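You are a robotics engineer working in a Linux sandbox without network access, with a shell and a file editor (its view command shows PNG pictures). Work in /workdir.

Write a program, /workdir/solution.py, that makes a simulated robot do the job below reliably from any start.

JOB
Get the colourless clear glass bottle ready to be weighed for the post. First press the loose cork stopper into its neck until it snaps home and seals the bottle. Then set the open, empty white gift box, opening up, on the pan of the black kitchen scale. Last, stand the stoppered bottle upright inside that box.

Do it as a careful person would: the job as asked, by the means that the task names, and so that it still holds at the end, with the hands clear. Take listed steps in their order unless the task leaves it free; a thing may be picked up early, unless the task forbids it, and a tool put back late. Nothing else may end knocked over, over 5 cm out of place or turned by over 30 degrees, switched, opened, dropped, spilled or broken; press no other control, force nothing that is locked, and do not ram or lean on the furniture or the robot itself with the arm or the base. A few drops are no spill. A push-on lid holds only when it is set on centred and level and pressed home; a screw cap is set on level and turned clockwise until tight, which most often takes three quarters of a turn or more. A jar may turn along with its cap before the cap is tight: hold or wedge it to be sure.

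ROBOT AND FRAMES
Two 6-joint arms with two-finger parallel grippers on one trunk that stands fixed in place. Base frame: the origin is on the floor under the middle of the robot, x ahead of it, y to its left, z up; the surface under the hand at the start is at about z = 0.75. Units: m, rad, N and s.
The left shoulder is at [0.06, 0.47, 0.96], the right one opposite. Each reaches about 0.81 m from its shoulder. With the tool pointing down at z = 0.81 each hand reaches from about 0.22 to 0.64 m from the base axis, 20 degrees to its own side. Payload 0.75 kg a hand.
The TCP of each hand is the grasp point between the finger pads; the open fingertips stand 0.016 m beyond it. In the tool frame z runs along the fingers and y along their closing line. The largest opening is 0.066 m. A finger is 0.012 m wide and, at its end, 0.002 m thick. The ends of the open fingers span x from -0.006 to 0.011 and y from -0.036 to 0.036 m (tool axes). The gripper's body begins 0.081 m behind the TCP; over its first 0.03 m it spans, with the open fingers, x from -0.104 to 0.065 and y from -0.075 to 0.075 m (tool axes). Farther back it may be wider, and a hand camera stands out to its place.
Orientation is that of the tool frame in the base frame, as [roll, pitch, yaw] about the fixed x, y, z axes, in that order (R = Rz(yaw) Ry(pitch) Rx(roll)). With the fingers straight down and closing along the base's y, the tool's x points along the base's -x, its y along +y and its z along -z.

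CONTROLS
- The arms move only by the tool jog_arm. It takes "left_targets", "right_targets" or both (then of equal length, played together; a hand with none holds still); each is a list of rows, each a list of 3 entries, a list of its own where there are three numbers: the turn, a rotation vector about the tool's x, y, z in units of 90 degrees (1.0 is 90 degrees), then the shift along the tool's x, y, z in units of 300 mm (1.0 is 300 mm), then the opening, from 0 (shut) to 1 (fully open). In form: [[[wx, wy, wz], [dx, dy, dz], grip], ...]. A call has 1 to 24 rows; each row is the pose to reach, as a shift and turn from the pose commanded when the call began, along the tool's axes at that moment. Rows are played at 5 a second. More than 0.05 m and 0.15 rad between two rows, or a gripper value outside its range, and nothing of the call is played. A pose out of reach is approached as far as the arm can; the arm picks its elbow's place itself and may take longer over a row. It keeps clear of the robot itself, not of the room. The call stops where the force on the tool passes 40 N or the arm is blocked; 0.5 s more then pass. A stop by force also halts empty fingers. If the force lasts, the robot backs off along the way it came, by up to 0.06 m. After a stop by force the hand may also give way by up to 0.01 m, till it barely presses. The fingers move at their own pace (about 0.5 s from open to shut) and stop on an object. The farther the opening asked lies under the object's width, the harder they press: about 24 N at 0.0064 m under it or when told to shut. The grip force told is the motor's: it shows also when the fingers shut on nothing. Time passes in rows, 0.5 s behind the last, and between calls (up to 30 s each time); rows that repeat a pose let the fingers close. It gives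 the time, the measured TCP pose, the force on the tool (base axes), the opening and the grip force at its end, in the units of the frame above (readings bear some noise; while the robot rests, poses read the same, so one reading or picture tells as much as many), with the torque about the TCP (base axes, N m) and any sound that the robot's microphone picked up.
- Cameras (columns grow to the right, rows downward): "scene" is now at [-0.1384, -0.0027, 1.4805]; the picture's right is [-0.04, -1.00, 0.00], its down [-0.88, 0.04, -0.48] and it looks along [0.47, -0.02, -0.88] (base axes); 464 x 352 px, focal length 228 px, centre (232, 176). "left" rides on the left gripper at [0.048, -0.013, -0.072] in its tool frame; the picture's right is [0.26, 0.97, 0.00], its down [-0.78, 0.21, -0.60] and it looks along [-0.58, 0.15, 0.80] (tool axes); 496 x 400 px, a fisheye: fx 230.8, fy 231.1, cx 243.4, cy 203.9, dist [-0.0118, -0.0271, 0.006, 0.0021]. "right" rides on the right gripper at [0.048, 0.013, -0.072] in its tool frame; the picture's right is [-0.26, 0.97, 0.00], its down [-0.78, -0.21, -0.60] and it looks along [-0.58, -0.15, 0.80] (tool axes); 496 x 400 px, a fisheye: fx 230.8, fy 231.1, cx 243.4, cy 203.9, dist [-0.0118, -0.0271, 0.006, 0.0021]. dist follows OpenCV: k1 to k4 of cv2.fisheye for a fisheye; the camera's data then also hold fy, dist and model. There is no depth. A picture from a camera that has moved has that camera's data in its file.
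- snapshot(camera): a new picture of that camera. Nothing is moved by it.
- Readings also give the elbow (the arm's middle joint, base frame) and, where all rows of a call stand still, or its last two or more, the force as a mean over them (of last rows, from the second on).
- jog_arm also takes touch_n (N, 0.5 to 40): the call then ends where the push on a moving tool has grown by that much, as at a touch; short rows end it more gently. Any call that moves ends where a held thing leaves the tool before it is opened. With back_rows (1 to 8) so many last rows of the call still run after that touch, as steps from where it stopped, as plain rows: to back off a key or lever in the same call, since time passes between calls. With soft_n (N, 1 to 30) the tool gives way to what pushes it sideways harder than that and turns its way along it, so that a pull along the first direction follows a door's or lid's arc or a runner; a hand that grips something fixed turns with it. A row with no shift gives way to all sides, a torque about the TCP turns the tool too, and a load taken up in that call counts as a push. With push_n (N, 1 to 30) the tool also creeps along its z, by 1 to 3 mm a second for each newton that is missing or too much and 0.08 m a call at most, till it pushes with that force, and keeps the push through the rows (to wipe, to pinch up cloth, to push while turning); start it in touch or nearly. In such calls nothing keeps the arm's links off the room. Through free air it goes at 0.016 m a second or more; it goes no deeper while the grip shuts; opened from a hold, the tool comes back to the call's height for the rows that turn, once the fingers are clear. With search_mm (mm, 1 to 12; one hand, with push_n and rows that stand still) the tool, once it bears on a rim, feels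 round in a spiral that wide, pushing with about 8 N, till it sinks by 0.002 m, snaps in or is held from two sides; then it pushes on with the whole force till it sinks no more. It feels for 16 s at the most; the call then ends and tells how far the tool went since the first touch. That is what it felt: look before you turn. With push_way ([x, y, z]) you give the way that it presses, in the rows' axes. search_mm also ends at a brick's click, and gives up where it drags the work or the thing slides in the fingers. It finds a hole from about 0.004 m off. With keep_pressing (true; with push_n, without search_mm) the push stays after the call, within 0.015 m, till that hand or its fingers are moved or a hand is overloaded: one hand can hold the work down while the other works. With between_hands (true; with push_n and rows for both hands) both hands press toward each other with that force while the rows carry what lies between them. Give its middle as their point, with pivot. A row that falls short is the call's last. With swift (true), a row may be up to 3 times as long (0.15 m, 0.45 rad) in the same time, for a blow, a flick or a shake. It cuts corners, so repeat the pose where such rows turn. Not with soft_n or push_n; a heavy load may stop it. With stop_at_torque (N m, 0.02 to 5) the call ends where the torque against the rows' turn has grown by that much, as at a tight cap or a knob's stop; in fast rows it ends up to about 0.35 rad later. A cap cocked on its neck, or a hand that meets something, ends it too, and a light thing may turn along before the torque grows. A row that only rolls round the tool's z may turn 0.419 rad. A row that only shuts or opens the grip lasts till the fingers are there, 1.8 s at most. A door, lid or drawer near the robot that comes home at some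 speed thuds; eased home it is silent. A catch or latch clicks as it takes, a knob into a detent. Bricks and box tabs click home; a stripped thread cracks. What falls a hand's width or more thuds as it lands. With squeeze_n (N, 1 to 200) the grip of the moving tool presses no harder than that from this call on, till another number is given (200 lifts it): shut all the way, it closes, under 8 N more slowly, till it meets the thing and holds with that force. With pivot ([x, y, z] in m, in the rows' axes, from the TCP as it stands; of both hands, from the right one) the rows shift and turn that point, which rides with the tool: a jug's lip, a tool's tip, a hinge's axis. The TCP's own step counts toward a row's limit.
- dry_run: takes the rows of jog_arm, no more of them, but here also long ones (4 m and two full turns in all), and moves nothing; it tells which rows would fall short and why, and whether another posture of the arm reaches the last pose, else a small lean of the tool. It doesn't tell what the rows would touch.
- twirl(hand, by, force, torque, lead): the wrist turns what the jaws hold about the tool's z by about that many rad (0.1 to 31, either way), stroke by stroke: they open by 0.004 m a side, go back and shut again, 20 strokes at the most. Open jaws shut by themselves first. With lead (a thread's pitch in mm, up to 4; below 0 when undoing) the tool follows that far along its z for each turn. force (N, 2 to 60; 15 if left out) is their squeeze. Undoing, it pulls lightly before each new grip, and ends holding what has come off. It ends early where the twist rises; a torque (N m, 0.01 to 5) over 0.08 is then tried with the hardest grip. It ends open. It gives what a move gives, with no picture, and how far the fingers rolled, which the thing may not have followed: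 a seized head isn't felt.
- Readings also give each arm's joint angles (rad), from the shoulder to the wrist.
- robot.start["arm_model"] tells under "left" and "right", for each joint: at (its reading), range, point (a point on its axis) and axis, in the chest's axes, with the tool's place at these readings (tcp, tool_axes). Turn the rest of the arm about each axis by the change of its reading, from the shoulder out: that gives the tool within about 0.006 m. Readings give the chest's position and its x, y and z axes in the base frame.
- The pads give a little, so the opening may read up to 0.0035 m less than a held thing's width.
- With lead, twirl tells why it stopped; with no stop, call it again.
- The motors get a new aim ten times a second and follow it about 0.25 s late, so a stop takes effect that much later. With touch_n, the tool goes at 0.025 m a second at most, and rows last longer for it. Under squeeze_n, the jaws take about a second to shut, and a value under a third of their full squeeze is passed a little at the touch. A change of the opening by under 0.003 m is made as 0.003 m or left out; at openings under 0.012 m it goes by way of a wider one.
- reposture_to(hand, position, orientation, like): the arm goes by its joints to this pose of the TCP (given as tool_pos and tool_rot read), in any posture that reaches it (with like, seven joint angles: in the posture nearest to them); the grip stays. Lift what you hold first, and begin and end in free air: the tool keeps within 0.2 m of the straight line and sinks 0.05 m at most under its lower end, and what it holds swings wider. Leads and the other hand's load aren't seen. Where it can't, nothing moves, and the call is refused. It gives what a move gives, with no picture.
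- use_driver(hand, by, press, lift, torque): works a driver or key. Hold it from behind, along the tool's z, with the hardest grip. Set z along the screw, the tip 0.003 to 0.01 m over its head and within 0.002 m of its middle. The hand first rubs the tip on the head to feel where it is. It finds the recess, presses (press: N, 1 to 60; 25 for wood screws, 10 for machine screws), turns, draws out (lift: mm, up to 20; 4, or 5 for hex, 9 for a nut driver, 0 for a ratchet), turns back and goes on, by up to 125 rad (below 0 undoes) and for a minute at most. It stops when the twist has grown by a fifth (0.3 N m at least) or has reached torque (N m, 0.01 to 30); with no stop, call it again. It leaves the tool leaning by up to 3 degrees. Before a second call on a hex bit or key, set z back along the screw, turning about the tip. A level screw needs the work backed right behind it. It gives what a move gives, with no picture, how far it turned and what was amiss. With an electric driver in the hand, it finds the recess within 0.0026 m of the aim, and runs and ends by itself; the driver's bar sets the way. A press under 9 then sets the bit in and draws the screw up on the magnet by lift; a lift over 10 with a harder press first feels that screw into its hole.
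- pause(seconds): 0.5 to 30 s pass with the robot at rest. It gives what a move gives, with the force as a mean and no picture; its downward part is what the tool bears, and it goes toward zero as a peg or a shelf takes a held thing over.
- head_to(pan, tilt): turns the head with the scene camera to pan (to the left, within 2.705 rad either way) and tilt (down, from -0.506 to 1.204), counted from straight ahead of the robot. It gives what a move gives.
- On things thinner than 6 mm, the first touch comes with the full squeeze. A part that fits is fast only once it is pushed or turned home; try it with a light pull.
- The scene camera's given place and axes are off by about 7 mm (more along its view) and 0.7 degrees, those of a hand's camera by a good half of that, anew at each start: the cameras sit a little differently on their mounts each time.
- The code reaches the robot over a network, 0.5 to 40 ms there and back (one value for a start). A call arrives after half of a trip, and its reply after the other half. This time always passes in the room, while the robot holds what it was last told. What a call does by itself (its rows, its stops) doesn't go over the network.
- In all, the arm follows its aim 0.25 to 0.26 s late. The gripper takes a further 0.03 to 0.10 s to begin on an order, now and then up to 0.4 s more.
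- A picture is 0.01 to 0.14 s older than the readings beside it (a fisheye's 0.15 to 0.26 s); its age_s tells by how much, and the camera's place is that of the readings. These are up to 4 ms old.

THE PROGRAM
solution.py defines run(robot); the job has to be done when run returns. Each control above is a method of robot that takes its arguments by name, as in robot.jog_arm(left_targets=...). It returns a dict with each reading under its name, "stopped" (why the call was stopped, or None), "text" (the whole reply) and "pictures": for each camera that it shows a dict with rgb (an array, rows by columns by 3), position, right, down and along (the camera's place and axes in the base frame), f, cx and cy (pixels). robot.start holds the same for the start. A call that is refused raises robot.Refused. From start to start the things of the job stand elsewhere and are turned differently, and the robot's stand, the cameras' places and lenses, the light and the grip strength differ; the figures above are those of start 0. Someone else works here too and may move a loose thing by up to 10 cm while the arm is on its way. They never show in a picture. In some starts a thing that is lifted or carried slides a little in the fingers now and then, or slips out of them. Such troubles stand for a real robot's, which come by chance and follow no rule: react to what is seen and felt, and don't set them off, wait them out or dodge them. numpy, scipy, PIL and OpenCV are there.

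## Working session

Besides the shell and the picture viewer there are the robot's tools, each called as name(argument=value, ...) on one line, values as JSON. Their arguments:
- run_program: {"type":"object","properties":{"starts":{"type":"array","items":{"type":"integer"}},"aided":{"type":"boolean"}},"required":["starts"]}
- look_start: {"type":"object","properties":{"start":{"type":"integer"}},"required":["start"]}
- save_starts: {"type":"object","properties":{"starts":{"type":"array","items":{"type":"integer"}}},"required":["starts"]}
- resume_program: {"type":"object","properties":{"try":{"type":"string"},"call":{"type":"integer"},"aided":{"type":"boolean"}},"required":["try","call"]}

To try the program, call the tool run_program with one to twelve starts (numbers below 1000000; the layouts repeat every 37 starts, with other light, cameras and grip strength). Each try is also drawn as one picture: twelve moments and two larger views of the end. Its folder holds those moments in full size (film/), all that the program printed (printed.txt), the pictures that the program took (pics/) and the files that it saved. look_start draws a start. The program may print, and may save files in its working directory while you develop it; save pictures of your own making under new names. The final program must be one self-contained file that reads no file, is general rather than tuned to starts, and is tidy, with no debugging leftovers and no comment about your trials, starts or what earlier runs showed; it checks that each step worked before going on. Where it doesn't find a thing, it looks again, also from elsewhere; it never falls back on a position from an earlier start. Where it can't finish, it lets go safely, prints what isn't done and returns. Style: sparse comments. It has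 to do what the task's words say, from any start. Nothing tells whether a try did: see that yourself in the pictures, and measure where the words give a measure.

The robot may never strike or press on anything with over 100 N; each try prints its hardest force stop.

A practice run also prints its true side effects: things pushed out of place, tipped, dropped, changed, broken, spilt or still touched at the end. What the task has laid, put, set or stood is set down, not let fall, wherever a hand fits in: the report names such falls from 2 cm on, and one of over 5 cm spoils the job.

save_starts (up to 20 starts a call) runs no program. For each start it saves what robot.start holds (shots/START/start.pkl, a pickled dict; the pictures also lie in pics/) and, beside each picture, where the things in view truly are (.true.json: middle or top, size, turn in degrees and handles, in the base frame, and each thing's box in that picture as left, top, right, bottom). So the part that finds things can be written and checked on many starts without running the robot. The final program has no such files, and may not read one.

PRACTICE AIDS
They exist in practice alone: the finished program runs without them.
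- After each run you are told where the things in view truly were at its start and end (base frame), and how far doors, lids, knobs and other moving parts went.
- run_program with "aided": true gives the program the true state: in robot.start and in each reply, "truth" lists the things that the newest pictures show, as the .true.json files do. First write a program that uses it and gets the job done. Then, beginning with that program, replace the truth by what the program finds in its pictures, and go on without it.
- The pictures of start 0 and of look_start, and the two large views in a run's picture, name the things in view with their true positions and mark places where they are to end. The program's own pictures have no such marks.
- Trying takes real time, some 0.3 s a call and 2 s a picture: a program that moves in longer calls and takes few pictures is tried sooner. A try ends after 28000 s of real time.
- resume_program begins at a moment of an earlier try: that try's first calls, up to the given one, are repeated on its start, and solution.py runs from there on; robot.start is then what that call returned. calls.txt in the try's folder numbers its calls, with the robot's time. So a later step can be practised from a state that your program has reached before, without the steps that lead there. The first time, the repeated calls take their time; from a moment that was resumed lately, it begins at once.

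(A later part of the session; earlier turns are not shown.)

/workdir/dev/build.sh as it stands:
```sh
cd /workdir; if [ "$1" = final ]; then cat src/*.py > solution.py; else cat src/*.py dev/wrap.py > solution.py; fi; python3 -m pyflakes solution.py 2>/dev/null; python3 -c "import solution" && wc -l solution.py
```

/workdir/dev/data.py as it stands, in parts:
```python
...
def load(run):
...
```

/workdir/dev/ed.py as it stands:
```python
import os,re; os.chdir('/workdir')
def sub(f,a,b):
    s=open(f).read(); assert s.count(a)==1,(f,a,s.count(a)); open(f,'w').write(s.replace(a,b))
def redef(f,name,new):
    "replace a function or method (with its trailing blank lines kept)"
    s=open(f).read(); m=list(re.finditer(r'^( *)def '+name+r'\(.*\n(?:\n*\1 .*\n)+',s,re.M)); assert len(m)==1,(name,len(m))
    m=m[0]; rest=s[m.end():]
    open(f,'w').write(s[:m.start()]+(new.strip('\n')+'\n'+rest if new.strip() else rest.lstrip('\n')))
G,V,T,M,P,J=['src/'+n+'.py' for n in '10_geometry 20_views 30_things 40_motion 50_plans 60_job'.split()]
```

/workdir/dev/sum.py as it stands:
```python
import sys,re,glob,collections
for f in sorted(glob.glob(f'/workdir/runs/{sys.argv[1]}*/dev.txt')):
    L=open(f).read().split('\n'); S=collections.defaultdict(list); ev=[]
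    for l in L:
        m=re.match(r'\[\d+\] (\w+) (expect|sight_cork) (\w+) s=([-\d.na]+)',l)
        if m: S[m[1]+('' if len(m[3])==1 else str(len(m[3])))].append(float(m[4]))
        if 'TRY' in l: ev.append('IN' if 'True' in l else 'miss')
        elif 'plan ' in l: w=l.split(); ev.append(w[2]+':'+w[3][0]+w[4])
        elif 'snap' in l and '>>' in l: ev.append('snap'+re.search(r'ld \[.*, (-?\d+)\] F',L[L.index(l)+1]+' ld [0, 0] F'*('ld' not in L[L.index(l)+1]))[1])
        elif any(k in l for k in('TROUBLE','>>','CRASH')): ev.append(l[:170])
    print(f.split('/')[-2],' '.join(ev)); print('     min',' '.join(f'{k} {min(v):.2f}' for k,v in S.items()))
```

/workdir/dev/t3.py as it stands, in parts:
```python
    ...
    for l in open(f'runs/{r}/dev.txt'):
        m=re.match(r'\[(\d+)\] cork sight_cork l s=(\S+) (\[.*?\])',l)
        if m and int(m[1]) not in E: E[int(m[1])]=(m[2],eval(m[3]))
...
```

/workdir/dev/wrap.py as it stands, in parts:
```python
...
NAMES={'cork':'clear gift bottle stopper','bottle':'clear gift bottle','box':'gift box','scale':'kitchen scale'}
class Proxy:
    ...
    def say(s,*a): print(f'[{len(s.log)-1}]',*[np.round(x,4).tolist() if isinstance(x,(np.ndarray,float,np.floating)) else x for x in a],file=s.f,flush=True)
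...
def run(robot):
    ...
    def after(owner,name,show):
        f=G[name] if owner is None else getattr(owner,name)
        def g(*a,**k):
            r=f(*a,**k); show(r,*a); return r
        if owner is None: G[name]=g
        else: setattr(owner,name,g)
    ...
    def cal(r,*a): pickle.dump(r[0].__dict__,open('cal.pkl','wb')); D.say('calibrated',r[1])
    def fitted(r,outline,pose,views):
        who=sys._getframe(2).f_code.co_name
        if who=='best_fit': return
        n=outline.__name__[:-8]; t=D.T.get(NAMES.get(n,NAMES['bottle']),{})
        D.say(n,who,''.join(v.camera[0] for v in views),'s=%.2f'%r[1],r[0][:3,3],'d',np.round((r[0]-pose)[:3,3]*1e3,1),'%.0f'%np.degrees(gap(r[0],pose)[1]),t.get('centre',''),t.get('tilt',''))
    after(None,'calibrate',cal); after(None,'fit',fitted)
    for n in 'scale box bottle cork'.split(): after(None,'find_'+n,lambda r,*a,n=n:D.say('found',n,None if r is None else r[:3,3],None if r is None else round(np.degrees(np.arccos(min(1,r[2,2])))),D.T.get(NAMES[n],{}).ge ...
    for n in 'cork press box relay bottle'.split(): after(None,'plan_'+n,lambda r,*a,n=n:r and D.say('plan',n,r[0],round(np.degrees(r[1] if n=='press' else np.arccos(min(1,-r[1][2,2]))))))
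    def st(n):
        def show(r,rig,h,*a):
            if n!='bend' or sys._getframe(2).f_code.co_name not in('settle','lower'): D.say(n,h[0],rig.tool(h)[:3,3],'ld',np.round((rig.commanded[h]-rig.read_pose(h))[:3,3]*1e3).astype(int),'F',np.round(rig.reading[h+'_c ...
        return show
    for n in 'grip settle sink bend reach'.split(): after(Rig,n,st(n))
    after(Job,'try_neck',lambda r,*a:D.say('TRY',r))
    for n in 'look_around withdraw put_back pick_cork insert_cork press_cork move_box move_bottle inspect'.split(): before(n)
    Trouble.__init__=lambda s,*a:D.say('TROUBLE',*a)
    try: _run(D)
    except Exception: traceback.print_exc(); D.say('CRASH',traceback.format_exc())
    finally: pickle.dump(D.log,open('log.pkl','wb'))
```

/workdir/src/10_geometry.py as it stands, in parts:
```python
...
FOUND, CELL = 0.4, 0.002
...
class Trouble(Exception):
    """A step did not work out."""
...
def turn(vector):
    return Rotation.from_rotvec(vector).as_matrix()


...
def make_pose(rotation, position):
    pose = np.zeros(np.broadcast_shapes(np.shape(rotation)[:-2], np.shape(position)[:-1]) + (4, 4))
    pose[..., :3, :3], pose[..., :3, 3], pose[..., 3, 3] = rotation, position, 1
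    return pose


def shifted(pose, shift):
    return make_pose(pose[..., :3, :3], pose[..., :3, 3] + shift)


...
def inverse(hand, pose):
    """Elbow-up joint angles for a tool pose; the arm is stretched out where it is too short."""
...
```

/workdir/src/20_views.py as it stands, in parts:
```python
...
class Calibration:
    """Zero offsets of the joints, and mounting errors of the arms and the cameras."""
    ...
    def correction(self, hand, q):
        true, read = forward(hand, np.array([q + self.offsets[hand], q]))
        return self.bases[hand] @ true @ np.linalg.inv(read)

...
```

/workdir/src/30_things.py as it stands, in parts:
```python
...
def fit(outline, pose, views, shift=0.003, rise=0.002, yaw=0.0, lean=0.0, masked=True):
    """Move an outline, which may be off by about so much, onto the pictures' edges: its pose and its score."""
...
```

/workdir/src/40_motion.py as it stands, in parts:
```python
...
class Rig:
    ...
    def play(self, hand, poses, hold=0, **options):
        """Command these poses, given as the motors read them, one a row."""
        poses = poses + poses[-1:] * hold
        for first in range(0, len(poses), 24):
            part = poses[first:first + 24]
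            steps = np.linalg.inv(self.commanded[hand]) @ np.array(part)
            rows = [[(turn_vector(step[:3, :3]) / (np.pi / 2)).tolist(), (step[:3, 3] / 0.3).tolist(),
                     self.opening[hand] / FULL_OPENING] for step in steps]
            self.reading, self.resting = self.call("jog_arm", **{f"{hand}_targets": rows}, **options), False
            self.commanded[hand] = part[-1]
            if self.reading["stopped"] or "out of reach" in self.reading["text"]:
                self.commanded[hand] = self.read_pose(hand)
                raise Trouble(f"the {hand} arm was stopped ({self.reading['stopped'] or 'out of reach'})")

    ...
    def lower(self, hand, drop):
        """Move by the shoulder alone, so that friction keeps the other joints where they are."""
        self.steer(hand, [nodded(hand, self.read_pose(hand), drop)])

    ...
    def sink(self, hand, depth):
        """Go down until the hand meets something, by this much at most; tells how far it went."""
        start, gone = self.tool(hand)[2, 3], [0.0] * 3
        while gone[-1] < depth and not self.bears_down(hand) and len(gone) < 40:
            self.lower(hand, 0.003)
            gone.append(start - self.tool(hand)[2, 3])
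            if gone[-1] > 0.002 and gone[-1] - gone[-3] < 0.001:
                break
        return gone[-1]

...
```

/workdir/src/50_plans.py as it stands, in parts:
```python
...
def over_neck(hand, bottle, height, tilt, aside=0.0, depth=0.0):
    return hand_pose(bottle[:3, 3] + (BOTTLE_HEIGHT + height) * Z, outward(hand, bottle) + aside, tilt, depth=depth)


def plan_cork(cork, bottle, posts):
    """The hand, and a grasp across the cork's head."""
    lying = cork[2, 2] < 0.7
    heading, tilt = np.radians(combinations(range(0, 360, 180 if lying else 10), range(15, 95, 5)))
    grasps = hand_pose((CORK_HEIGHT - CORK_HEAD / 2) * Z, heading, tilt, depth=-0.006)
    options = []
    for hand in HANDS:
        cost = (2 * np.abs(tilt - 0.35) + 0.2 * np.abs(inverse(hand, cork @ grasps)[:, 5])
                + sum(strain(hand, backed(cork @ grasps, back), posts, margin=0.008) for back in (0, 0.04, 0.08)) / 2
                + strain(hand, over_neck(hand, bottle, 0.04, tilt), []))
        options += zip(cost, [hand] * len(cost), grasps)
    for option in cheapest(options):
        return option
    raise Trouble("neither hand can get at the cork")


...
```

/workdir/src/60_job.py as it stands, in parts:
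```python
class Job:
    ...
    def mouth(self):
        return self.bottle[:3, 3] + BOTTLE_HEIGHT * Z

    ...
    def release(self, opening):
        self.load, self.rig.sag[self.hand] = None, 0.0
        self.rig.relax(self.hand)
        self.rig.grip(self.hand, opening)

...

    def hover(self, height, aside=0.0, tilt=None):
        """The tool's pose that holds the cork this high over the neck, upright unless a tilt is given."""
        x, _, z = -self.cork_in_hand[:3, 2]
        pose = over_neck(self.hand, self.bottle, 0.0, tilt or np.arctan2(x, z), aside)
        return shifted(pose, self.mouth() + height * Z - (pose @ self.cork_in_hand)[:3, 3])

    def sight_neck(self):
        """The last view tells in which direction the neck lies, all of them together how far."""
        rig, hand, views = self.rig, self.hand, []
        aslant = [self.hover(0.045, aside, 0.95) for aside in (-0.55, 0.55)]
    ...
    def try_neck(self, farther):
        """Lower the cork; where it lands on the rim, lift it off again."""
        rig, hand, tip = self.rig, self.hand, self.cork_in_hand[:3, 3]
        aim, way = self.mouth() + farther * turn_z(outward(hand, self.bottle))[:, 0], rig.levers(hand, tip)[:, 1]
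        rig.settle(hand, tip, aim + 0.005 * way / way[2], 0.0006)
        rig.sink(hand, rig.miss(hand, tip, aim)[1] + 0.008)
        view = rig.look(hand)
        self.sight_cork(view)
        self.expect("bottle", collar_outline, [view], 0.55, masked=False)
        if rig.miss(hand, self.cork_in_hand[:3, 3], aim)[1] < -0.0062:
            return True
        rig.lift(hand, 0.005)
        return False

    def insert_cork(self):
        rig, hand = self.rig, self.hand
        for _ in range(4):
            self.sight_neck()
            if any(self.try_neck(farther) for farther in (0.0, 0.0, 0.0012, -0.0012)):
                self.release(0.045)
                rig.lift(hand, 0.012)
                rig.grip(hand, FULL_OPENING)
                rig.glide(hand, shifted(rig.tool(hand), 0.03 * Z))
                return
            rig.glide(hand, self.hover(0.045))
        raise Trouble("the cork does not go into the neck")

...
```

```bash
cd /workdir && python3 - <<'E'
exec(open('/workdir/dev/ed.py').read())
sub(P,'range(15, 95, 5)','range(14, 95, 3)')
sub(P,'posts, margin=0.008)','posts, margin=0.002)')
redef(J,'sight_cork','''
    def sight_cork(self, view, least=0.5):
        """Measure how the cork sits in the fingers, where it may have slid down."""
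        tool = self.rig.tool(self.hand)
        places = shifted(tool @ self.cork_in_hand, np.outer([0, -0.005, -0.01], Z))
        cork = best_fit(cork_outline, places, [view], least, lean=0.1, masked=False)
        if cork is None:
            raise Trouble("the cork is not seen in the fingers")
        self.cork_in_hand = np.linalg.inv(tool) @ cork
''')
redef(J,'hover','''
    def hover(self, height, aside=0.0, tilt=None):
        """The tool's pose that holds the cork this high over the neck, upright unless a tilt is given."""
        x, y, z = self.cork_in_hand[:3, 2]
        rotation = over_neck(self.hand, self.bottle, 0.0, tilt or np.arctan2(-x, -z), aside)[:3, :3]
        if tilt is None:
            rotation = turn(np.cross(rotation @ [x, y, z], Z)) @ rotation
        return make_pose(rotation, self.mouth() + height * Z - rotation @ self.cork_in_hand[:3, 3])
''')
sub(J,'''        self.sight_cork(view)
        self.expect''','''        self.sight_cork(view, least=0.25)
        self.expect''')
redef(T,'best_fit','''
def best_fit(outline, poses, views, least=FOUND, **spread):
    best = None
    for pose in poses:
        pose, score = fit(outline, pose, views, **spread)
        if score > 0.2:
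            pose, score = fit(outline, pose, views, **spread)
        if score > least:
            best, least = pose, score
    return best
''')
sub('dev/wrap.py',"    after(Job,'try_neck'","""    def sc(r,j,v):
        c=j.rig.tool(j.hand)@j.cork_in_hand; t=D.T.get(NAMES['cork']); b=D.T.get(NAMES['bottle'])
        D.say('held',np.round(j.cork_in_hand[:3,3]*1e3,1),np.round(np.degrees(np.arcsin(-j.cork_in_hand[:2,2]))),'tip',np.round((c[:3,3]-j.mouth())*1e3,1),'mid',np.round((c[:3,3]+.0144*c[:3,2]-j.mouth())*1e3,1),*(['true',np.round((np.subtract(t['centre'],b['centre'])-.1384*Z)*1e3),t['tilt']] if t else []))
    after(Job,'sight_cork',sc)
    after(Job,'try_neck'""")
E
sh dev/build.sh
```

```text
1297 solution.py
```

run_program(starts=[19], aided=true)

```text
start 19: the program ran to its end; ended at 405 s after 342 calls; force stops 0; side effects: none; picture: runs/011_start19/film.png
truly, at the start (base frame, m): clear gift bottle middle [0.346, 0.084, 0.888], turned 38.0 degrees; gift box middle [0.53, 0.161, 0.776], turned -113.0 degrees; kitchen scale pan top [0.418, -0.08, 0.768], turned -90.0 degrees; gift box top [0.53, 0.161, 0.754], turned -113.0 degrees; kitchen scale tare button middle [0.314, -0.135, 0.769], slid to -0.0 (shut 0.0, open 0.002); clear gift bottle stopper middle [0.37, 0.22, 0.764], turned -90.0 degrees; kitchen scale middle [0.4, -0.08, 0.759], turned -90.0 degrees
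truly, at the end (base frame, m): clear gift bottle middle [0.419, -0.081, 0.91], turned -1.0 degrees; gift box middle [0.417, -0.079, 0.794], turned -90.0 degrees; kitchen scale pan top [0.418, -0.08, 0.768], turned -90.0 degrees; gift box top [0.417, -0.079, 0.772], turned -90.0 degrees; clear gift bottle stopper middle [0.419, -0.081, 1.047], turned -144.0 degrees; silver rhinestone strip middle [0.602, -0.32, 0.751], its own corners [[0.496, -0.284, 0.751], [0.492, -0.298, 0.751], [0.711, -0.349, 0.751], [0.715, -0.334, 0.751]], 100% lying open; kitchen scale tare button middle [0.314, -0.135, 0.769], slid to -0.0 (shut 0.0, open 0.002); dial middle [0.66, 0.255, 0.798], turned to 0.0 degrees (shut 0.0, open 355.0); sponge middle [0.65, 0.4, 0.766]
truly, parts that move: kitchen scale tare button slides from 0 (shut) to 2 (open) mm: -0 at the start, -0 to -0 on the way, -0 at the end; dial turns from 0 (shut) to 355 (open) degrees: 0 at the start, 0 to 0 on the way, 0 at the end
Looking again: the left arm was stopped (stopped in row 7 (left hand): the held thing left the tool; the commanded pose is now the measured one).
Done: the corked bottle stands in the box on the scale.
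```

```bash
cd /workdir && python3 dev/sum.py 011; grep -E "held|TRY|sink|reach" runs/011_start19/dev.txt | cut -c1-130
```

```text
011_start19 cork:l14 IN press:l5 snap-24 box:l10 box:r40 relay:l10 box:r40 bottle:l50 [247] >> ['stopped in row 7 (left hand): the held thing left the tool; the commanded pose is now the measured one'] stopped in row 7 (left hand): the held thing left the  [247] TROUBLE the left arm was stopped (stopped in row 7 (left hand): the held thing left the tool; the commanded pose is now the measured one) bottle:l50
     min cork 1.01 bottle2 0.58 neck 0.71 collar 1.09 corked 0.74 box 1.12 box3 0.81 scale3 0.91 box2 1.02 bottle3 0.59
[73] reach l [0.3589, 0.2277, 0.8624] ld [-1, 0, 8] F [11, -9, -6] 0.0283 
[85] held [4.8, 2.9, 28.5] [16.0, 8.0] tip [2.0, -2.3, 44.6] mid [0.6, -4.1, 58.8] true [1.0, -5.0, 60.0] 9
[88] held [4.5, 2.5, 28.4] [16.0, 8.0] tip [0.9, 0.4, 23.6] mid [0.9, 0.3, 38.0] true [1.0, 0.0, 39.0] 1
[105] sink l [0.3484, 0.0827, 1.0475] ld [-1, -2, -12] F [-2, 3, 10] 0.0282 0.0115
[107] held [1.3, 2.8, 31.0] [11.0, 7.0] tip [3.8, -5.3, -8.8] mid [3.6, -4.5, 5.6] true [1.0, -2.0, 7.0] 2
[107] TRY True
[147] reach l [0.5534, 0.2031, 0.8296] ld [1, 0, 14] F [19, -9, -1] 0.0257 
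[150] reach l [0.5494, 0.2036, 0.7992] ld [-2, 1, -7] F [5, -2, 6] 0.0257 
[162] reach l [0.5494, 0.2024, 0.8335] ld [7, -1, 23] F [-3, 0, -9] 0.0025 
[163] reach l [0.5525, 0.2038, 0.8373] ld [7, -2, 24] F [-3, 1, -9] 0.0025 
[164] reach l [0.5045, 0.1355, 0.8369] ld [1, -2, 20] F [16, -12, -6] 0.0025 
[169] reach l [0.5057, 0.1341, 0.8101] ld [-3, 1, -6] F [5, -3, 4] 0.0025 
[174] sink l [0.5033, 0.1363, 0.7972] ld [-6, 3, -13] F [-12, 11, 11] 0.0025 0.0129
[193] reach r [0.5145, 0.0676, 0.8324] ld [0, 0, -3] F [-17, -19, 2] 0.026 
[196] reach r [0.5149, 0.0682, 0.8006] ld [0, -2, -5] F [-7, -8, 5] 0.026 
[210] reach r [0.5136, 0.0687, 0.8402] ld [4, 3, 31] F [10, 11, -7] 0.0025 
[211] reach r [0.5129, 0.0348, 0.8426] ld [4, -2, 24] F [21, 22, -6] 0.0025 
[212] reach r [0.4652, -0.0781, 0.8412] ld [3, -2, 16] F [15, 12, -7] 0.0025 
[217] reach r [0.4672, -0.0799, 0.8291] ld [1, -4, -7] F [5, 2, 4] 0.0025 
[223] sink r [0.466, -0.0814, 0.8156] ld [-2, -5, -12] F [-9, -4, 9] 0.0025 0.0135
[236] reach l [0.3201, 0.0928, 1.0252] ld [2, 0, -6] F [-1, -3, 7] 0.066 
[240] reach l [0.3517, 0.0801, 0.9977] ld [2, -2, 0] F [-8, 13, -1] 0.066 
[247] >> ['stopped in row 7 (left hand): the held thing left the tool; the commanded pose is now the measured one'] stopped in row
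[247] TROUBLE the left arm was stopped (stopped in row 7 (left hand): the held thing left the tool; the commanded pose is now the 
[303] reach l [0.3189, 0.094, 1.0254] ld [0, 1, -7] F [0, -3, 8] 0.066 
[307] reach l [0.3522, 0.083, 0.9963] ld [1, -3, -2] F [-5, 14, -1] 0.066 
[313] reach l [0.3499, 0.0843, 1.0876] ld [0, 1, 24] F [2, 1, -15] 0.0295 
[314] reach l [0.4188, -0.0887, 1.0963] ld [1, 0, 7] F [-20, 26, -16] 0.0295 
[318] reach l [0.4187, -0.0867, 1.0919] ld [-4, 8, 32] F [21, -30, 5] 0.0294 
[325] sink l [0.4206, -0.0895, 1.0579] ld [1, 0, 2] F [-5, 7, -1] 0.0294 0.034
[326] reach l [0.4204, -0.0867, 1.0325] ld [-3, 4, 34] F [19, -26, 0] 0.0294 
[332] sink l [0.4196, -0.0879, 1.019] ld [1, 0, -5] F [-12, 16, -2] 0.0294 0.0136
```

```bash
cd /workdir && cat > dev/tr.py <<'E'
# truth trace: run hand a b names
exec(open('dev/data.py').read())
r,h,a,b=sys.argv[1:5]; L=pickle.load(open(f'runs/{r}/log.pkl','rb')); cal=Calibration(); cal.__dict__=pickle.load(open(f'runs/{r}/cal.pkl','rb'))
for i in range(int(a),int(b)+1):
    n,k,o=L[i]
    if n!='jog_arm': continue
    P=make_pose(Rotation.from_euler('xyz',o[h+'_tool_rot']).as_matrix(),o[h+'_tool_pos']); P=cal.correction(h,inverse(h,P))@P; T={t['name']:t for t in o.get('truth',[]) if 'centre' in t}
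    print(i,len(k.get(h+'_targets',[])),P[:3,3]*1e3,o[h+'_gripper_width'],*[(np.round(np.array(T[NAMES[x]]['centre'])*1e3).astype(int).tolist(),T[NAMES[x]]['tilt']) for x in sys.argv[5:] if NAMES[x] in T],*[l for l in o['text'].split('\n') if 'heard' in l])
E
python3 dev/tr.py 011_start19 left 88 109 cork bottle; python3 dev/tr.py 011_start19 left 243 251 bottle; grep -E "neck follow|sight_neck|collar|corked follow" runs/011_start19/dev.txt | head -8 | cut -c1-80
```

```text
89 2 [ 347.6   85.7 1063.6] 0.0283 ([347, 84, 1050], 1) ([346, 84, 888], 0)
90 4 [ 344.9   87.9 1075.9] 0.0283 ([345, 86, 1062], 1) ([346, 84, 888], 0)
91 4 [ 345.2   88.  1061.2] 0.0283 ([345, 86, 1048], 1) ([346, 84, 888], 0)
92 4 [ 344.4   88.  1060.4] 0.0283 ([344, 86, 1047], 1) ([346, 84, 888], 0)
93 4 [ 344.7   87.  1058.6] 0.0283 ([345, 85, 1045], 1) ([346, 84, 888], 0)
94 4 [ 347.1   88.6 1058.4] 0.0283 ([347, 87, 1045], 1) ([346, 84, 888], 0)
95 4 [ 344.9   89.  1060. ] 0.0283 ([344, 87, 1047], 1) ([346, 84, 888], 0)
96 4 [ 344.7   86.1 1061. ] 0.0283 ([345, 84, 1048], 1) ([346, 84, 888], 0)
97 4 [ 345.2   86.  1057.4] 0.0283 ([345, 84, 1044], 1) ([346, 84, 888], 0)
98 4 [ 345.9   86.2 1059. ] 0.0283 ([345, 85, 1046], 2) ([346, 84, 888], 0)
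99 1 [ 345.7   85.4 1056.3] 0.0283 ([345, 84, 1043], 2) ([346, 84, 888], 0)
100 1 [ 345.7   84.8 1054.2] 0.0283 ([346, 83, 1041], 2) ([346, 84, 888], 0)
101 1 [ 346.4   84.7 1049.8] 0.0283 ([346, 83, 1036], 3) ([346, 84, 889], 0)
102 1 [ 347.1   84.  1049.2] 0.0283 ([347, 82, 1036], 3) ([346, 83, 889], 0)
103 1 [ 347.3   83.8 1048.5] 0.0283 ([347, 82, 1035], 3) ([346, 83, 889], 0)
104 1 [ 348.    82.8 1047.6] 0.0283 ([348, 81, 1034], 3) ([347, 83, 889], 1)
105 1 [ 348.4   82.7 1047.5] 0.0282 ([348, 81, 1034], 3) ([347, 83, 889], 1)
108 2 [ 348.5   82.6 1047.5] 0.0283 ([348, 81, 1034], 2) ([347, 83, 889], 1)
109 3 [ 348.5   82.1 1048.7] 0.0451 ([354, 85, 1035], 1) ([350, 85, 889], 2)
243 3 [352.8  79.2 999. ] 0.029 ([346, 84, 889], 0)
244 1 [351.7  79.9 999. ] 0.0289 ([344, 84, 889], 0)
245 1 [ 352.4   79.  1003.2] 0.0289 ([346, 83, 893], 1)
246 1 [ 352.    79.4 1005.1] 0.0289 ([346, 83, 895], 1)
247 8 [ 350.7   81.7 1078.7] 0.0 ([347, 87, 888], 0)
248 1 [ 350.7   81.7 1078.7] 0.0 ([347, 87, 888], 0)
249 3 [ 351.1   81.5 1079.3] 0.026 ([347, 87, 888], 0)
250 2 [ 351.7   83.9 1117.5] 0.026 ([347, 87, 888], 0)
251 3 [ 350.9   83.7 1116.7] 0.066 ([347, 87, 888], 0)
[79] neck follow l s=0.72 [0.3474, 0.0819, 0.7487] d [0.1, -0.5, -0.4] 0 [0.346,
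[82] neck follow ll s=0.76 [0.3475, 0.0818, 0.7486] d [0.4, -0.0, -0.4] 0 [0.346
[85] neck follow lll s=0.78 [0.3472, 0.0819, 0.7488] d [-0.3, -0.2, 1.2] 0 [0.34
[88] neck follow llll s=0.77 [0.3472, 0.0821, 0.7487] d [-0.3, 0.6, 1.5] 0 [0.34
[88] neck sight_neck l s=0.79 [0.3473, 0.0818, 0.748] d [0.1, -0.3, -0.7] 0 [0.3
[107] collar expect l s=1.09 [0.3485, 0.0803, 0.7507] d [1.4, -1.8, 2.0] 0 [0.34
[117] corked follow l s=1.28 [0.3468, 0.0825, 0.7514] d [-0.1, 0.1, 0.5] 0 [0.34
[120] corked follow ll s=1.29 [0.3469, 0.0824, 0.7514] d [-0.0, -0.0, -0.2] 0 [0
```

```bash
cd /workdir && python3 - <<'E'
exec(open('/workdir/dev/ed.py').read())
sub(J,'self.release(0.045)','self.release(0.038)')
sub(J,'aim)[1] + 0.008)','aim)[1] + 0.007)')
sub(J,'< -0.0062','< -0.005')
sub(M,'''            self.lower(hand, 0.003)
            gone''','''            self.lower(hand, np.clip(depth - gone[-1], 0.002, 0.003))
            gone''')
sub(M,'''raise Trouble(f"the {hand} arm was stopped ({self.reading['stopped'] or 'out of reach'})")''','''raise Trouble((self.reading["stopped"] or f"a pose was out of the {hand} arm's reach").split(";")[0])''')
sub('dev/sum.py',"('TROUBLE','>>','CRASH')): ev.append(l[:170])","('TROUBLE','>>','CRASH')) and \">> ['stopped\" not in l: ev.append(l[:110])")
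E
sh dev/build.sh
```

```text
1297 solution.py
```

run_program(starts=[0,6,10,25,36,4,15,29], aided=true)

```text
start 0: the program ran to its end; ended at 340 s after 296 calls; force stops 0; side effects: none; picture: runs/012_start0/film.png
truly, at the start (base frame, m): clear gift bottle middle [0.271, 0.09, 0.888], turned 35.0 degrees; gift box middle [0.415, 0.035, 0.776], turned 92.0 degrees; kitchen scale pan top [0.318, -0.13, 0.768], turned -90.0 degrees; gift box top [0.415, 0.035, 0.754], turned 92.0 degrees; clear gift bottle stopper middle [0.27, 0.17, 0.764], turned -90.0 degrees; kitchen scale middle [0.3, -0.13, 0.759], turned -90.0 degrees; kitchen scale tare button middle [0.214, -0.185, 0.769], slid to -0.0 (shut 0.0, open 0.002); dial middle [0.56, 0.205, 0.798], turned to 0.0 degrees (shut 0.0, open 355.0); kitchen timer middle [0.56, 0.205, 0.767], turned -80.0 degrees
truly, at the end (base frame, m): clear gift bottle middle [0.322, -0.132, 0.91], turned -3.0 degrees; gift box middle [0.32, -0.131, 0.794], turned 90.0 degrees; kitchen scale pan top [0.318, -0.13, 0.768], turned -90.0 degrees; gift box top [0.32, -0.131, 0.772], turned 90.0 degrees; clear gift bottle stopper middle [0.322, -0.132, 1.047], turned -75.0 degrees; silver rhinestone strip middle [0.502, -0.37, 0.751], its own corners [[0.396, -0.333, 0.751], [0.392, -0.348, 0.751], [0.611, -0.399, 0.751], [0.615, -0.384, 0.751]], 100% lying open; sponge middle [0.55, 0.35, 0.766]; dial middle [0.56, 0.205, 0.798], turned to 0.0 degrees (shut 0.0, open 355.0); kitchen timer middle [0.56, 0.205, 0.767], turned -80.0 degrees; gold bottle middle [0.648, -0.272, 0.782], turned -90.0 degrees; kitchen scale tare button middle [0.214, -0.185, 0.769], slid to -0.0 (shut 0.0, open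 0.002); kitchen scale middle [0.3, -0.13, 0.759], turned -90.0 degrees
truly, parts that move: kitchen scale tare button slides from 0 (shut) to 2 (open) mm: -0 at the start, -0 to -0 on the way, -0 at the end; dial turns from 0 (shut) to 355 (open) degrees: 0 at the start, 0 to 0 on the way, 0 at the end
Done: the corked bottle stands in the box on the scale.

start 6: the program ran to its end; ended at 452 s after 380 calls; force stops 16, the hardest at 40 N; side effects: clear bottle is still touched; picture: runs/012_start6/film.png
truly, at the start (base frame, m): clear gift bottle middle [0.393, 0.171, 0.888], turned -45.0 degrees; gift box middle [0.434, 0.033, 0.776], turned -17.0 degrees; kitchen scale pan top [0.368, -0.13, 0.768], turned -90.0 degrees; gift box top [0.434, 0.033, 0.754], turned -17.0 degrees; clear gift bottle stopper middle [0.32, 0.17, 0.764], turned -90.0 degrees
truly, at the end (base frame, m): clear gift bottle middle [0.372, -0.127, 0.955], turned -91.0 degrees; gift box middle [0.369, -0.129, 0.794], turned 0.0 degrees; kitchen scale pan top [0.368, -0.13, 0.768], turned -90.0 degrees; gift box top [0.369, -0.129, 0.772], turned 0.0 degrees; clear gift bottle stopper middle [0.37, -0.127, 1.091], turned 143.0 degrees; kitchen scale middle [0.35, -0.13, 0.759], turned -90.0 degrees; kitchen scale tare button middle [0.264, -0.185, 0.769], slid to -0.0 (shut 0.0, open 0.002); silver rhinestone strip middle [0.552, -0.37, 0.751], its own corners [[0.446, -0.333, 0.751], [0.442, -0.348, 0.751], [0.661, -0.399, 0.751], [0.665, -0.384, 0.751]], 100% lying open; paint dish middle [0.62, 0.07, 0.767], turned -90.0 degrees
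truly, parts that move: dial turns from 0 (shut) to 355 (open) degrees: 0 at the start, 0 to 0 on the way, 0 at the end; kitchen scale tare button slides from 0 (shut) to 2 (open) mm: -0 at the start, -0 to -0 on the way, -0 at the end
Looking again: stopped in row 2 (left hand): the force on the tool passed its limit at 40 N (the readings are from after the stop).
Looking again: stopped in row 2 (left hand): the force on the tool passed its limit at 40 N (the readings are from after the stop).
Looking again: stopped in row 3 (left hand): the force on the tool passed its limit at 40 N (the readings are from after the stop).
Looking again: stopped in row 1 (left hand): the force on the tool passed its limit at 40 N (the readings are from after the stop).
Looking again: stopped in row 1 (left hand): the force on the tool passed its limit at 40 N (the readings are from after the stop).
Looking again: stopped in row 1 (left hand): the force on the tool passed its limit at 40 N (the readings are from after the stop).
Looking again: stopped in row 3 (left hand): the force on the tool passed its limit at 40 N (the readings are from after the stop).
Looking again: stopped in row 3 (left hand): the force on the tool passed its limit at 40 N (the readings are from after the stop).
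Looking again: stopped in row 1 (left hand): the force on the tool passed its limit at 40 N (the readings are from after the stop).
Looking again: stopped in row 1 (left hand): the force on the tool passed its limit at 40 N (the readings are from after the stop).
Looking again: stopped in row 1 (left hand): the force on the tool passed its limit at 40 N (the readings are from after the stop).
Looking again: stopped in row 1 (left hand): the force on the tool passed its limit at 40 N (the readings are from after the stop).
Looking again: stopped in row 1 (left hand): the force on the tool passed its limit at 40 N (the readings are from after the stop).
Looking again: stopped in row 3 (left hand): the force on the tool passed its limit at 40 N (the readings are from after the stop).
Looking again: stopped in row 1 (left hand): the force on the tool passed its limit at 40 N (the readings are from after the stop).
Not done: the bottle was not seen standing in the box.

start 10: the program ran to its end; ended at 318 s after 295 calls; force stops 0; side effects: none; picture: runs/012_start10/film.png
truly, at the start (base frame, m): clear gift bottle middle [0.388, 0.091, 0.888], turned 170.0 degrees; gift box middle [0.505, 0.087, 0.776], turned 8.0 degrees; kitchen scale pan top [0.368, -0.13, 0.768], turned -90.0 degrees; gift box top [0.505, 0.087, 0.754], turned 8.0 degrees; clear gift bottle stopper middle [0.32, 0.17, 0.764], turned -90.0 degrees
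truly, at the end (base frame, m): clear gift bottle middle [0.375, -0.133, 0.91], turned 178.0 degrees; gift box middle [0.371, -0.131, 0.794], turned 0.0 degrees; kitchen scale pan top [0.368, -0.13, 0.768], turned -90.0 degrees; gift box top [0.371, -0.131, 0.772], turned 0.0 degrees; clear gift bottle stopper middle [0.375, -0.133, 1.047], turned -38.0 degrees; silver rhinestone strip middle [0.552, -0.37, 0.751], its own corners [[0.446, -0.333, 0.751], [0.442, -0.348, 0.751], [0.661, -0.399, 0.751], [0.665, -0.384, 0.751]], 100% lying open; sponge middle [0.6, 0.35, 0.766]; kitchen scale tare button middle [0.264, -0.185, 0.769], slid to -0.0 (shut 0.0, open 0.002); dial middle [0.61, 0.205, 0.798], turned to 0.0 degrees (shut 0.0, open 355.0); kitchen scale middle [0.35, -0.13, 0.759], turned -90.0 degrees
truly, parts that move: dial turns from 0 (shut) to 355 (open) degrees: 0 at the start, 0 to 0 on the way, 0 at the end; kitchen scale tare button slides from 0 (shut) to 2 (open) mm: -0 at the start, -0 to -0 on the way, -0 at the end
Done: the corked bottle stands in the box on the scale.

start 25: the program ran to its end; ended at 287 s after 243 calls; force stops 18, the hardest at 44 N; side effects: clear bottle is still touched; picture: runs/012_start25/film.png
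truly, at the start (base frame, m): clear gift bottle middle [0.242, 0.15, 0.888], turned 172.0 degrees; gift box middle [0.472, 0.177, 0.776], turned 148.0 degrees; kitchen scale pan top [0.368, -0.08, 0.768], turned -90.0 degrees; gift box top [0.472, 0.177, 0.754], turned 148.0 degrees; clear gift bottle stopper middle [0.32, 0.22, 0.764], turned -90.0 degrees; sponge middle [0.6, 0.4, 0.766]; dial middle [0.61, 0.255, 0.798], turned to 0.0 degrees (shut 0.0, open 355.0)
truly, at the end (base frame, m): clear gift bottle middle [0.37, -0.086, 0.998], turned 166.0 degrees; gift box middle [0.369, -0.086, 0.794], turned 165.0 degrees; kitchen scale pan top [0.368, -0.08, 0.768], turned -90.0 degrees; gift box top [0.369, -0.086, 0.772], turned 165.0 degrees; clear gift bottle stopper middle [0.369, -0.086, 1.134], turned -51.0 degrees; kitchen scale middle [0.35, -0.08, 0.759], turned -90.0 degrees; kitchen scale tare button middle [0.264, -0.135, 0.769], slid to -0.0 (shut 0.0, open 0.002); silver rhinestone strip middle [0.552, -0.32, 0.751], its own corners [[0.446, -0.283, 0.751], [0.442, -0.298, 0.751], [0.661, -0.349, 0.751], [0.665, -0.334, 0.751]], 100% lying open
truly, parts that move: dial turns from 0 (shut) to 355 (open) degrees: 0 at the start, 0 to 0 on the way, 0 at the end; kitchen scale tare button slides from 0 (shut) to 2 (open) mm: -0 at the start, -0 to -0 on the way, -0 at the end
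Looking again: stopped in row 2 (left hand): the force on the tool passed its limit at 40 N (the readings are from after the stop).
Looking again: stopped in row 2 (left hand): the force on the tool passed its limit at 40 N (the readings are from after the stop).
Looking again: stopped in row 3 (left hand): the force on the tool passed its limit at 40 N (the readings are from after the stop).
Looking again: stopped in row 2 (left hand): the force on the tool passed its limit at 40 N (the readings are from after the stop).
Looking again: stopped in row 1 (left hand): the force on the tool passed its limit at 40 N (the readings are from after the stop).
Looking again: stopped in row 3 (left hand): the force on the tool passed its limit at 40 N (the readings are from after the stop).
Looking again: stopped in row 2 (left hand): the force on the tool passed its limit at 40 N (the readings are from after the stop).
Looking again: stopped in row 1 (left hand): the force on the tool passed its limit at 40 N (the readings are from after the stop).
Looking again: stopped in row 1 (left hand): the force on the tool passed its limit at 40 N (the readings are from after the stop).
Looking again: stopped in row 1 (left hand): the force on the tool passed its limit at 40 N (the readings are from after the stop).
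Looking again: stopped in row 1 (left hand): the force on the tool passed its limit at 40 N (the readings are from after the stop).
Looking again: stopped in row 1 (left hand): the force on the tool passed its limit at 40 N (the readings are from after the stop).
Looking again: stopped in row 4 (left hand): the force on the tool passed its limit at 40 N (the readings are from after the stop).
Looking again: stopped in row 3 (left hand): the force on the tool passed its limit at 40 N (the readings are from after the stop).
Looking again: stopped in row 2 (left hand): the force on the tool passed its limit at 40 N (the readings are from after the stop).
Not done: the bottle was not seen standing in the box.

start 36: the program ran to its end; ended at 367 s after 303 calls; force stops 0; side effects: none; picture: runs/012_start36/film.png
truly, at the start (base frame, m): clear gift bottle middle [0.442, 0.07, 0.888], turned 89.0 degrees; gift box middle [0.52, -0.04, 0.776], turned -90.0 degrees; kitchen scale pan top [0.418, -0.18, 0.768], turned -90.0 degrees; gift box top [0.52, -0.04, 0.754], turned -90.0 degrees; kitchen scale tare button middle [0.314, -0.235, 0.769], slid to -0.0 (shut 0.0, open 0.002); clear gift bottle stopper middle [0.37, 0.12, 0.764], turned -90.0 degrees; kitchen scale middle [0.4, -0.18, 0.759], turned -90.0 degrees
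truly, at the end (base frame, m): clear gift bottle middle [0.416, -0.178, 0.91], turned 93.0 degrees; gift box middle [0.416, -0.181, 0.794], turned -91.0 degrees; kitchen scale pan top [0.418, -0.18, 0.768], turned -90.0 degrees; gift box top [0.416, -0.181, 0.772], turned -91.0 degrees; clear gift bottle stopper middle [0.416, -0.178, 1.047], turned -123.0 degrees; kitchen scale tare button middle [0.314, -0.235, 0.769], slid to -0.0 (shut 0.0, open 0.002); kitchen scale middle [0.4, -0.18, 0.759], turned -90.0 degrees; silver rhinestone strip middle [0.602, -0.42, 0.751], its own corners [[0.496, -0.383, 0.751], [0.492, -0.398, 0.751], [0.711, -0.449, 0.751], [0.715, -0.434, 0.751]], 100% lying open; sponge middle [0.65, 0.3, 0.766]
truly, parts that move: kitchen scale tare button slides from 0 (shut) to 2 (open) mm: -0 at the start, -0 to -0 on the way, -0 at the end; dial turns from 0 (shut) to 355 (open) degrees: 0 at the start, 0 to 0 on the way, 0 at the end
Looking again: the box is not where it was.
Done: the corked bottle stands in the box on the scale.

start 4: the program ran to its end; ended at 545 s after 437 calls; force stops 0; side effects: none; picture: runs/012_start4/film.png
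truly, at the start (base frame, m): clear gift bottle middle [0.258, 0.101, 0.888], turned -65.0 degrees; gift box middle [0.46, 0.093, 0.776], turned 9.0 degrees; kitchen scale pan top [0.318, -0.13, 0.768], turned -90.0 degrees; gift box top [0.46, 0.093, 0.754], turned 9.0 degrees; clear gift bottle stopper middle [0.27, 0.17, 0.764], turned -90.0 degrees; dial middle [0.56, 0.205, 0.798], turned to 0.0 degrees (shut 0.0, open 355.0)
truly, at the end (base frame, m): clear gift bottle middle [0.326, -0.123, 0.91], turned -91.0 degrees; gift box middle [0.32, -0.129, 0.794], turned 0.0 degrees; kitchen scale pan top [0.318, -0.13, 0.768], turned -90.0 degrees; gift box top [0.32, -0.129, 0.772], turned 0.0 degrees; clear gift bottle stopper middle [0.326, -0.123, 1.047], turned -73.0 degrees; silver rhinestone strip middle [0.502, -0.37, 0.751], its own corners [[0.396, -0.333, 0.751], [0.392, -0.348, 0.751], [0.611, -0.399, 0.751], [0.615, -0.384, 0.751]], 100% lying open; sponge middle [0.55, 0.35, 0.766]; dial middle [0.56, 0.205, 0.798], turned to 0.0 degrees (shut 0.0, open 355.0); gold bottle middle [0.648, -0.272, 0.782], turned -90.0 degrees; kitchen timer middle [0.56, 0.205, 0.767], turned -80.0 degrees; kitchen scale tare button middle [0.214, -0.185, 0.769], slid to -0.0 (shut 0.0, open 0.002); kitchen scale middle [0.3, -0.13, 0.759], turned -90.0 degrees
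truly, parts that move: dial turns from 0 (shut) to 355 (open) degrees: 0 at the start, 0 to 0 on the way, 0 at the end; kitchen scale tare button slides from 0 (shut) to 2 (open) mm: -0 at the start, -0 to -0 on the way, -0 at the end
Looking again: the box is not where it was.
Looking again: the bottle is not where it was.
Done: the corked bottle stands in the box on the scale.

start 15: the program ran to its end; ended at 300 s after 253 calls; force stops 0; side effects: none; picture: runs/012_start15/film.png
truly, at the start (base frame, m): clear gift bottle middle [0.235, 0.073, 0.888], turned -165.0 degrees; gift box middle [0.464, 0.123, 0.776], turned 45.0 degrees; kitchen scale pan top [0.368, -0.08, 0.768], turned -90.0 degrees; gift box top [0.464, 0.123, 0.754], turned 45.0 degrees; clear gift bottle stopper middle [0.32, 0.22, 0.764], turned -90.0 degrees; kitchen scale tare button middle [0.264, -0.135, 0.769], slid to -0.0 (shut 0.0, open 0.002); kitchen scale middle [0.35, -0.08, 0.759], turned -90.0 degrees
truly, at the end (base frame, m): clear gift bottle middle [0.367, -0.078, 0.91], turned 179.0 degrees; gift box middle [0.367, -0.083, 0.794], turned 0.0 degrees; kitchen scale pan top [0.368, -0.08, 0.768], turned -90.0 degrees; gift box top [0.367, -0.083, 0.772], turned 0.0 degrees; clear gift bottle stopper middle [0.367, -0.078, 1.047], turned -73.0 degrees; dial middle [0.61, 0.255, 0.798], turned to 0.0 degrees (shut 0.0, open 355.0); silver rhinestone strip middle [0.552, -0.32, 0.751], its own corners [[0.446, -0.283, 0.751], [0.442, -0.298, 0.751], [0.661, -0.349, 0.751], [0.665, -0.334, 0.751]], 100% lying open; sponge middle [0.6, 0.4, 0.766]; kitchen timer middle [0.61, 0.255, 0.767], turned -80.0 degrees; kitchen scale tare button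 middle [0.264, -0.135, 0.769], slid to -0.0 (shut 0.0, open 0.002)
truly, parts that move: kitchen scale tare button slides from 0 (shut) to 2 (open) mm: -0 at the start, -0 to -0 on the way, -0 at the end; dial turns from 0 (shut) to 355 (open) degrees: 0 at the start, 0 to 0 on the way, 0 at the end
Done: the corked bottle stands in the box on the scale.

start 29: the program ran to its end; ended at 431 s after 358 calls; force stops 0; side effects: none; picture: runs/012_start29/film.png
truly, at the start (base frame, m): clear gift bottle middle [0.352, 0.152, 0.888], turned 162.0 degrees; gift box middle [0.463, 0.14, 0.776], turned 174.0 degrees; kitchen scale pan top [0.368, -0.08, 0.768], turned -90.0 degrees; gift box top [0.463, 0.14, 0.754], turned 174.0 degrees; clear gift bottle stopper middle [0.32, 0.22, 0.764], turned -90.0 degrees
truly, at the end (base frame, m): clear gift bottle middle [0.367, -0.079, 0.91], turned -180.0 degrees; gift box middle [0.369, -0.081, 0.794], turned -180.0 degrees; kitchen scale pan top [0.368, -0.08, 0.768], turned -90.0 degrees; gift box top [0.369, -0.081, 0.772], turned -180.0 degrees; clear gift bottle stopper middle [0.367, -0.079, 1.047], turned -36.0 degrees; dial middle [0.61, 0.255, 0.798], turned to 0.0 degrees (shut 0.0, open 355.0); silver rhinestone strip middle [0.552, -0.32, 0.751], its own corners [[0.446, -0.283, 0.751], [0.442, -0.298, 0.751], [0.661, -0.349, 0.751], [0.665, -0.334, 0.751]], 100% lying open; sponge middle [0.6, 0.4, 0.766]; kitchen timer middle [0.61, 0.255, 0.767], turned -80.0 degrees; kitchen scale tare button middle [0.264, -0.135, 0.769], slid to -0.0 (shut 0.0, open 0.002)
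truly, parts that move: dial turns from 0 (shut) to 355 (open) degrees: 0 at the start, 0 to 0 on the way, 0 at the end; kitchen scale tare button slides from 0 (shut) to 2 (open) mm: -0 at the start, -0 to -0 on the way, -0 at the end
Looking again: the box is not where it was.
Done: the corked bottle stands in the box on the scale.
```

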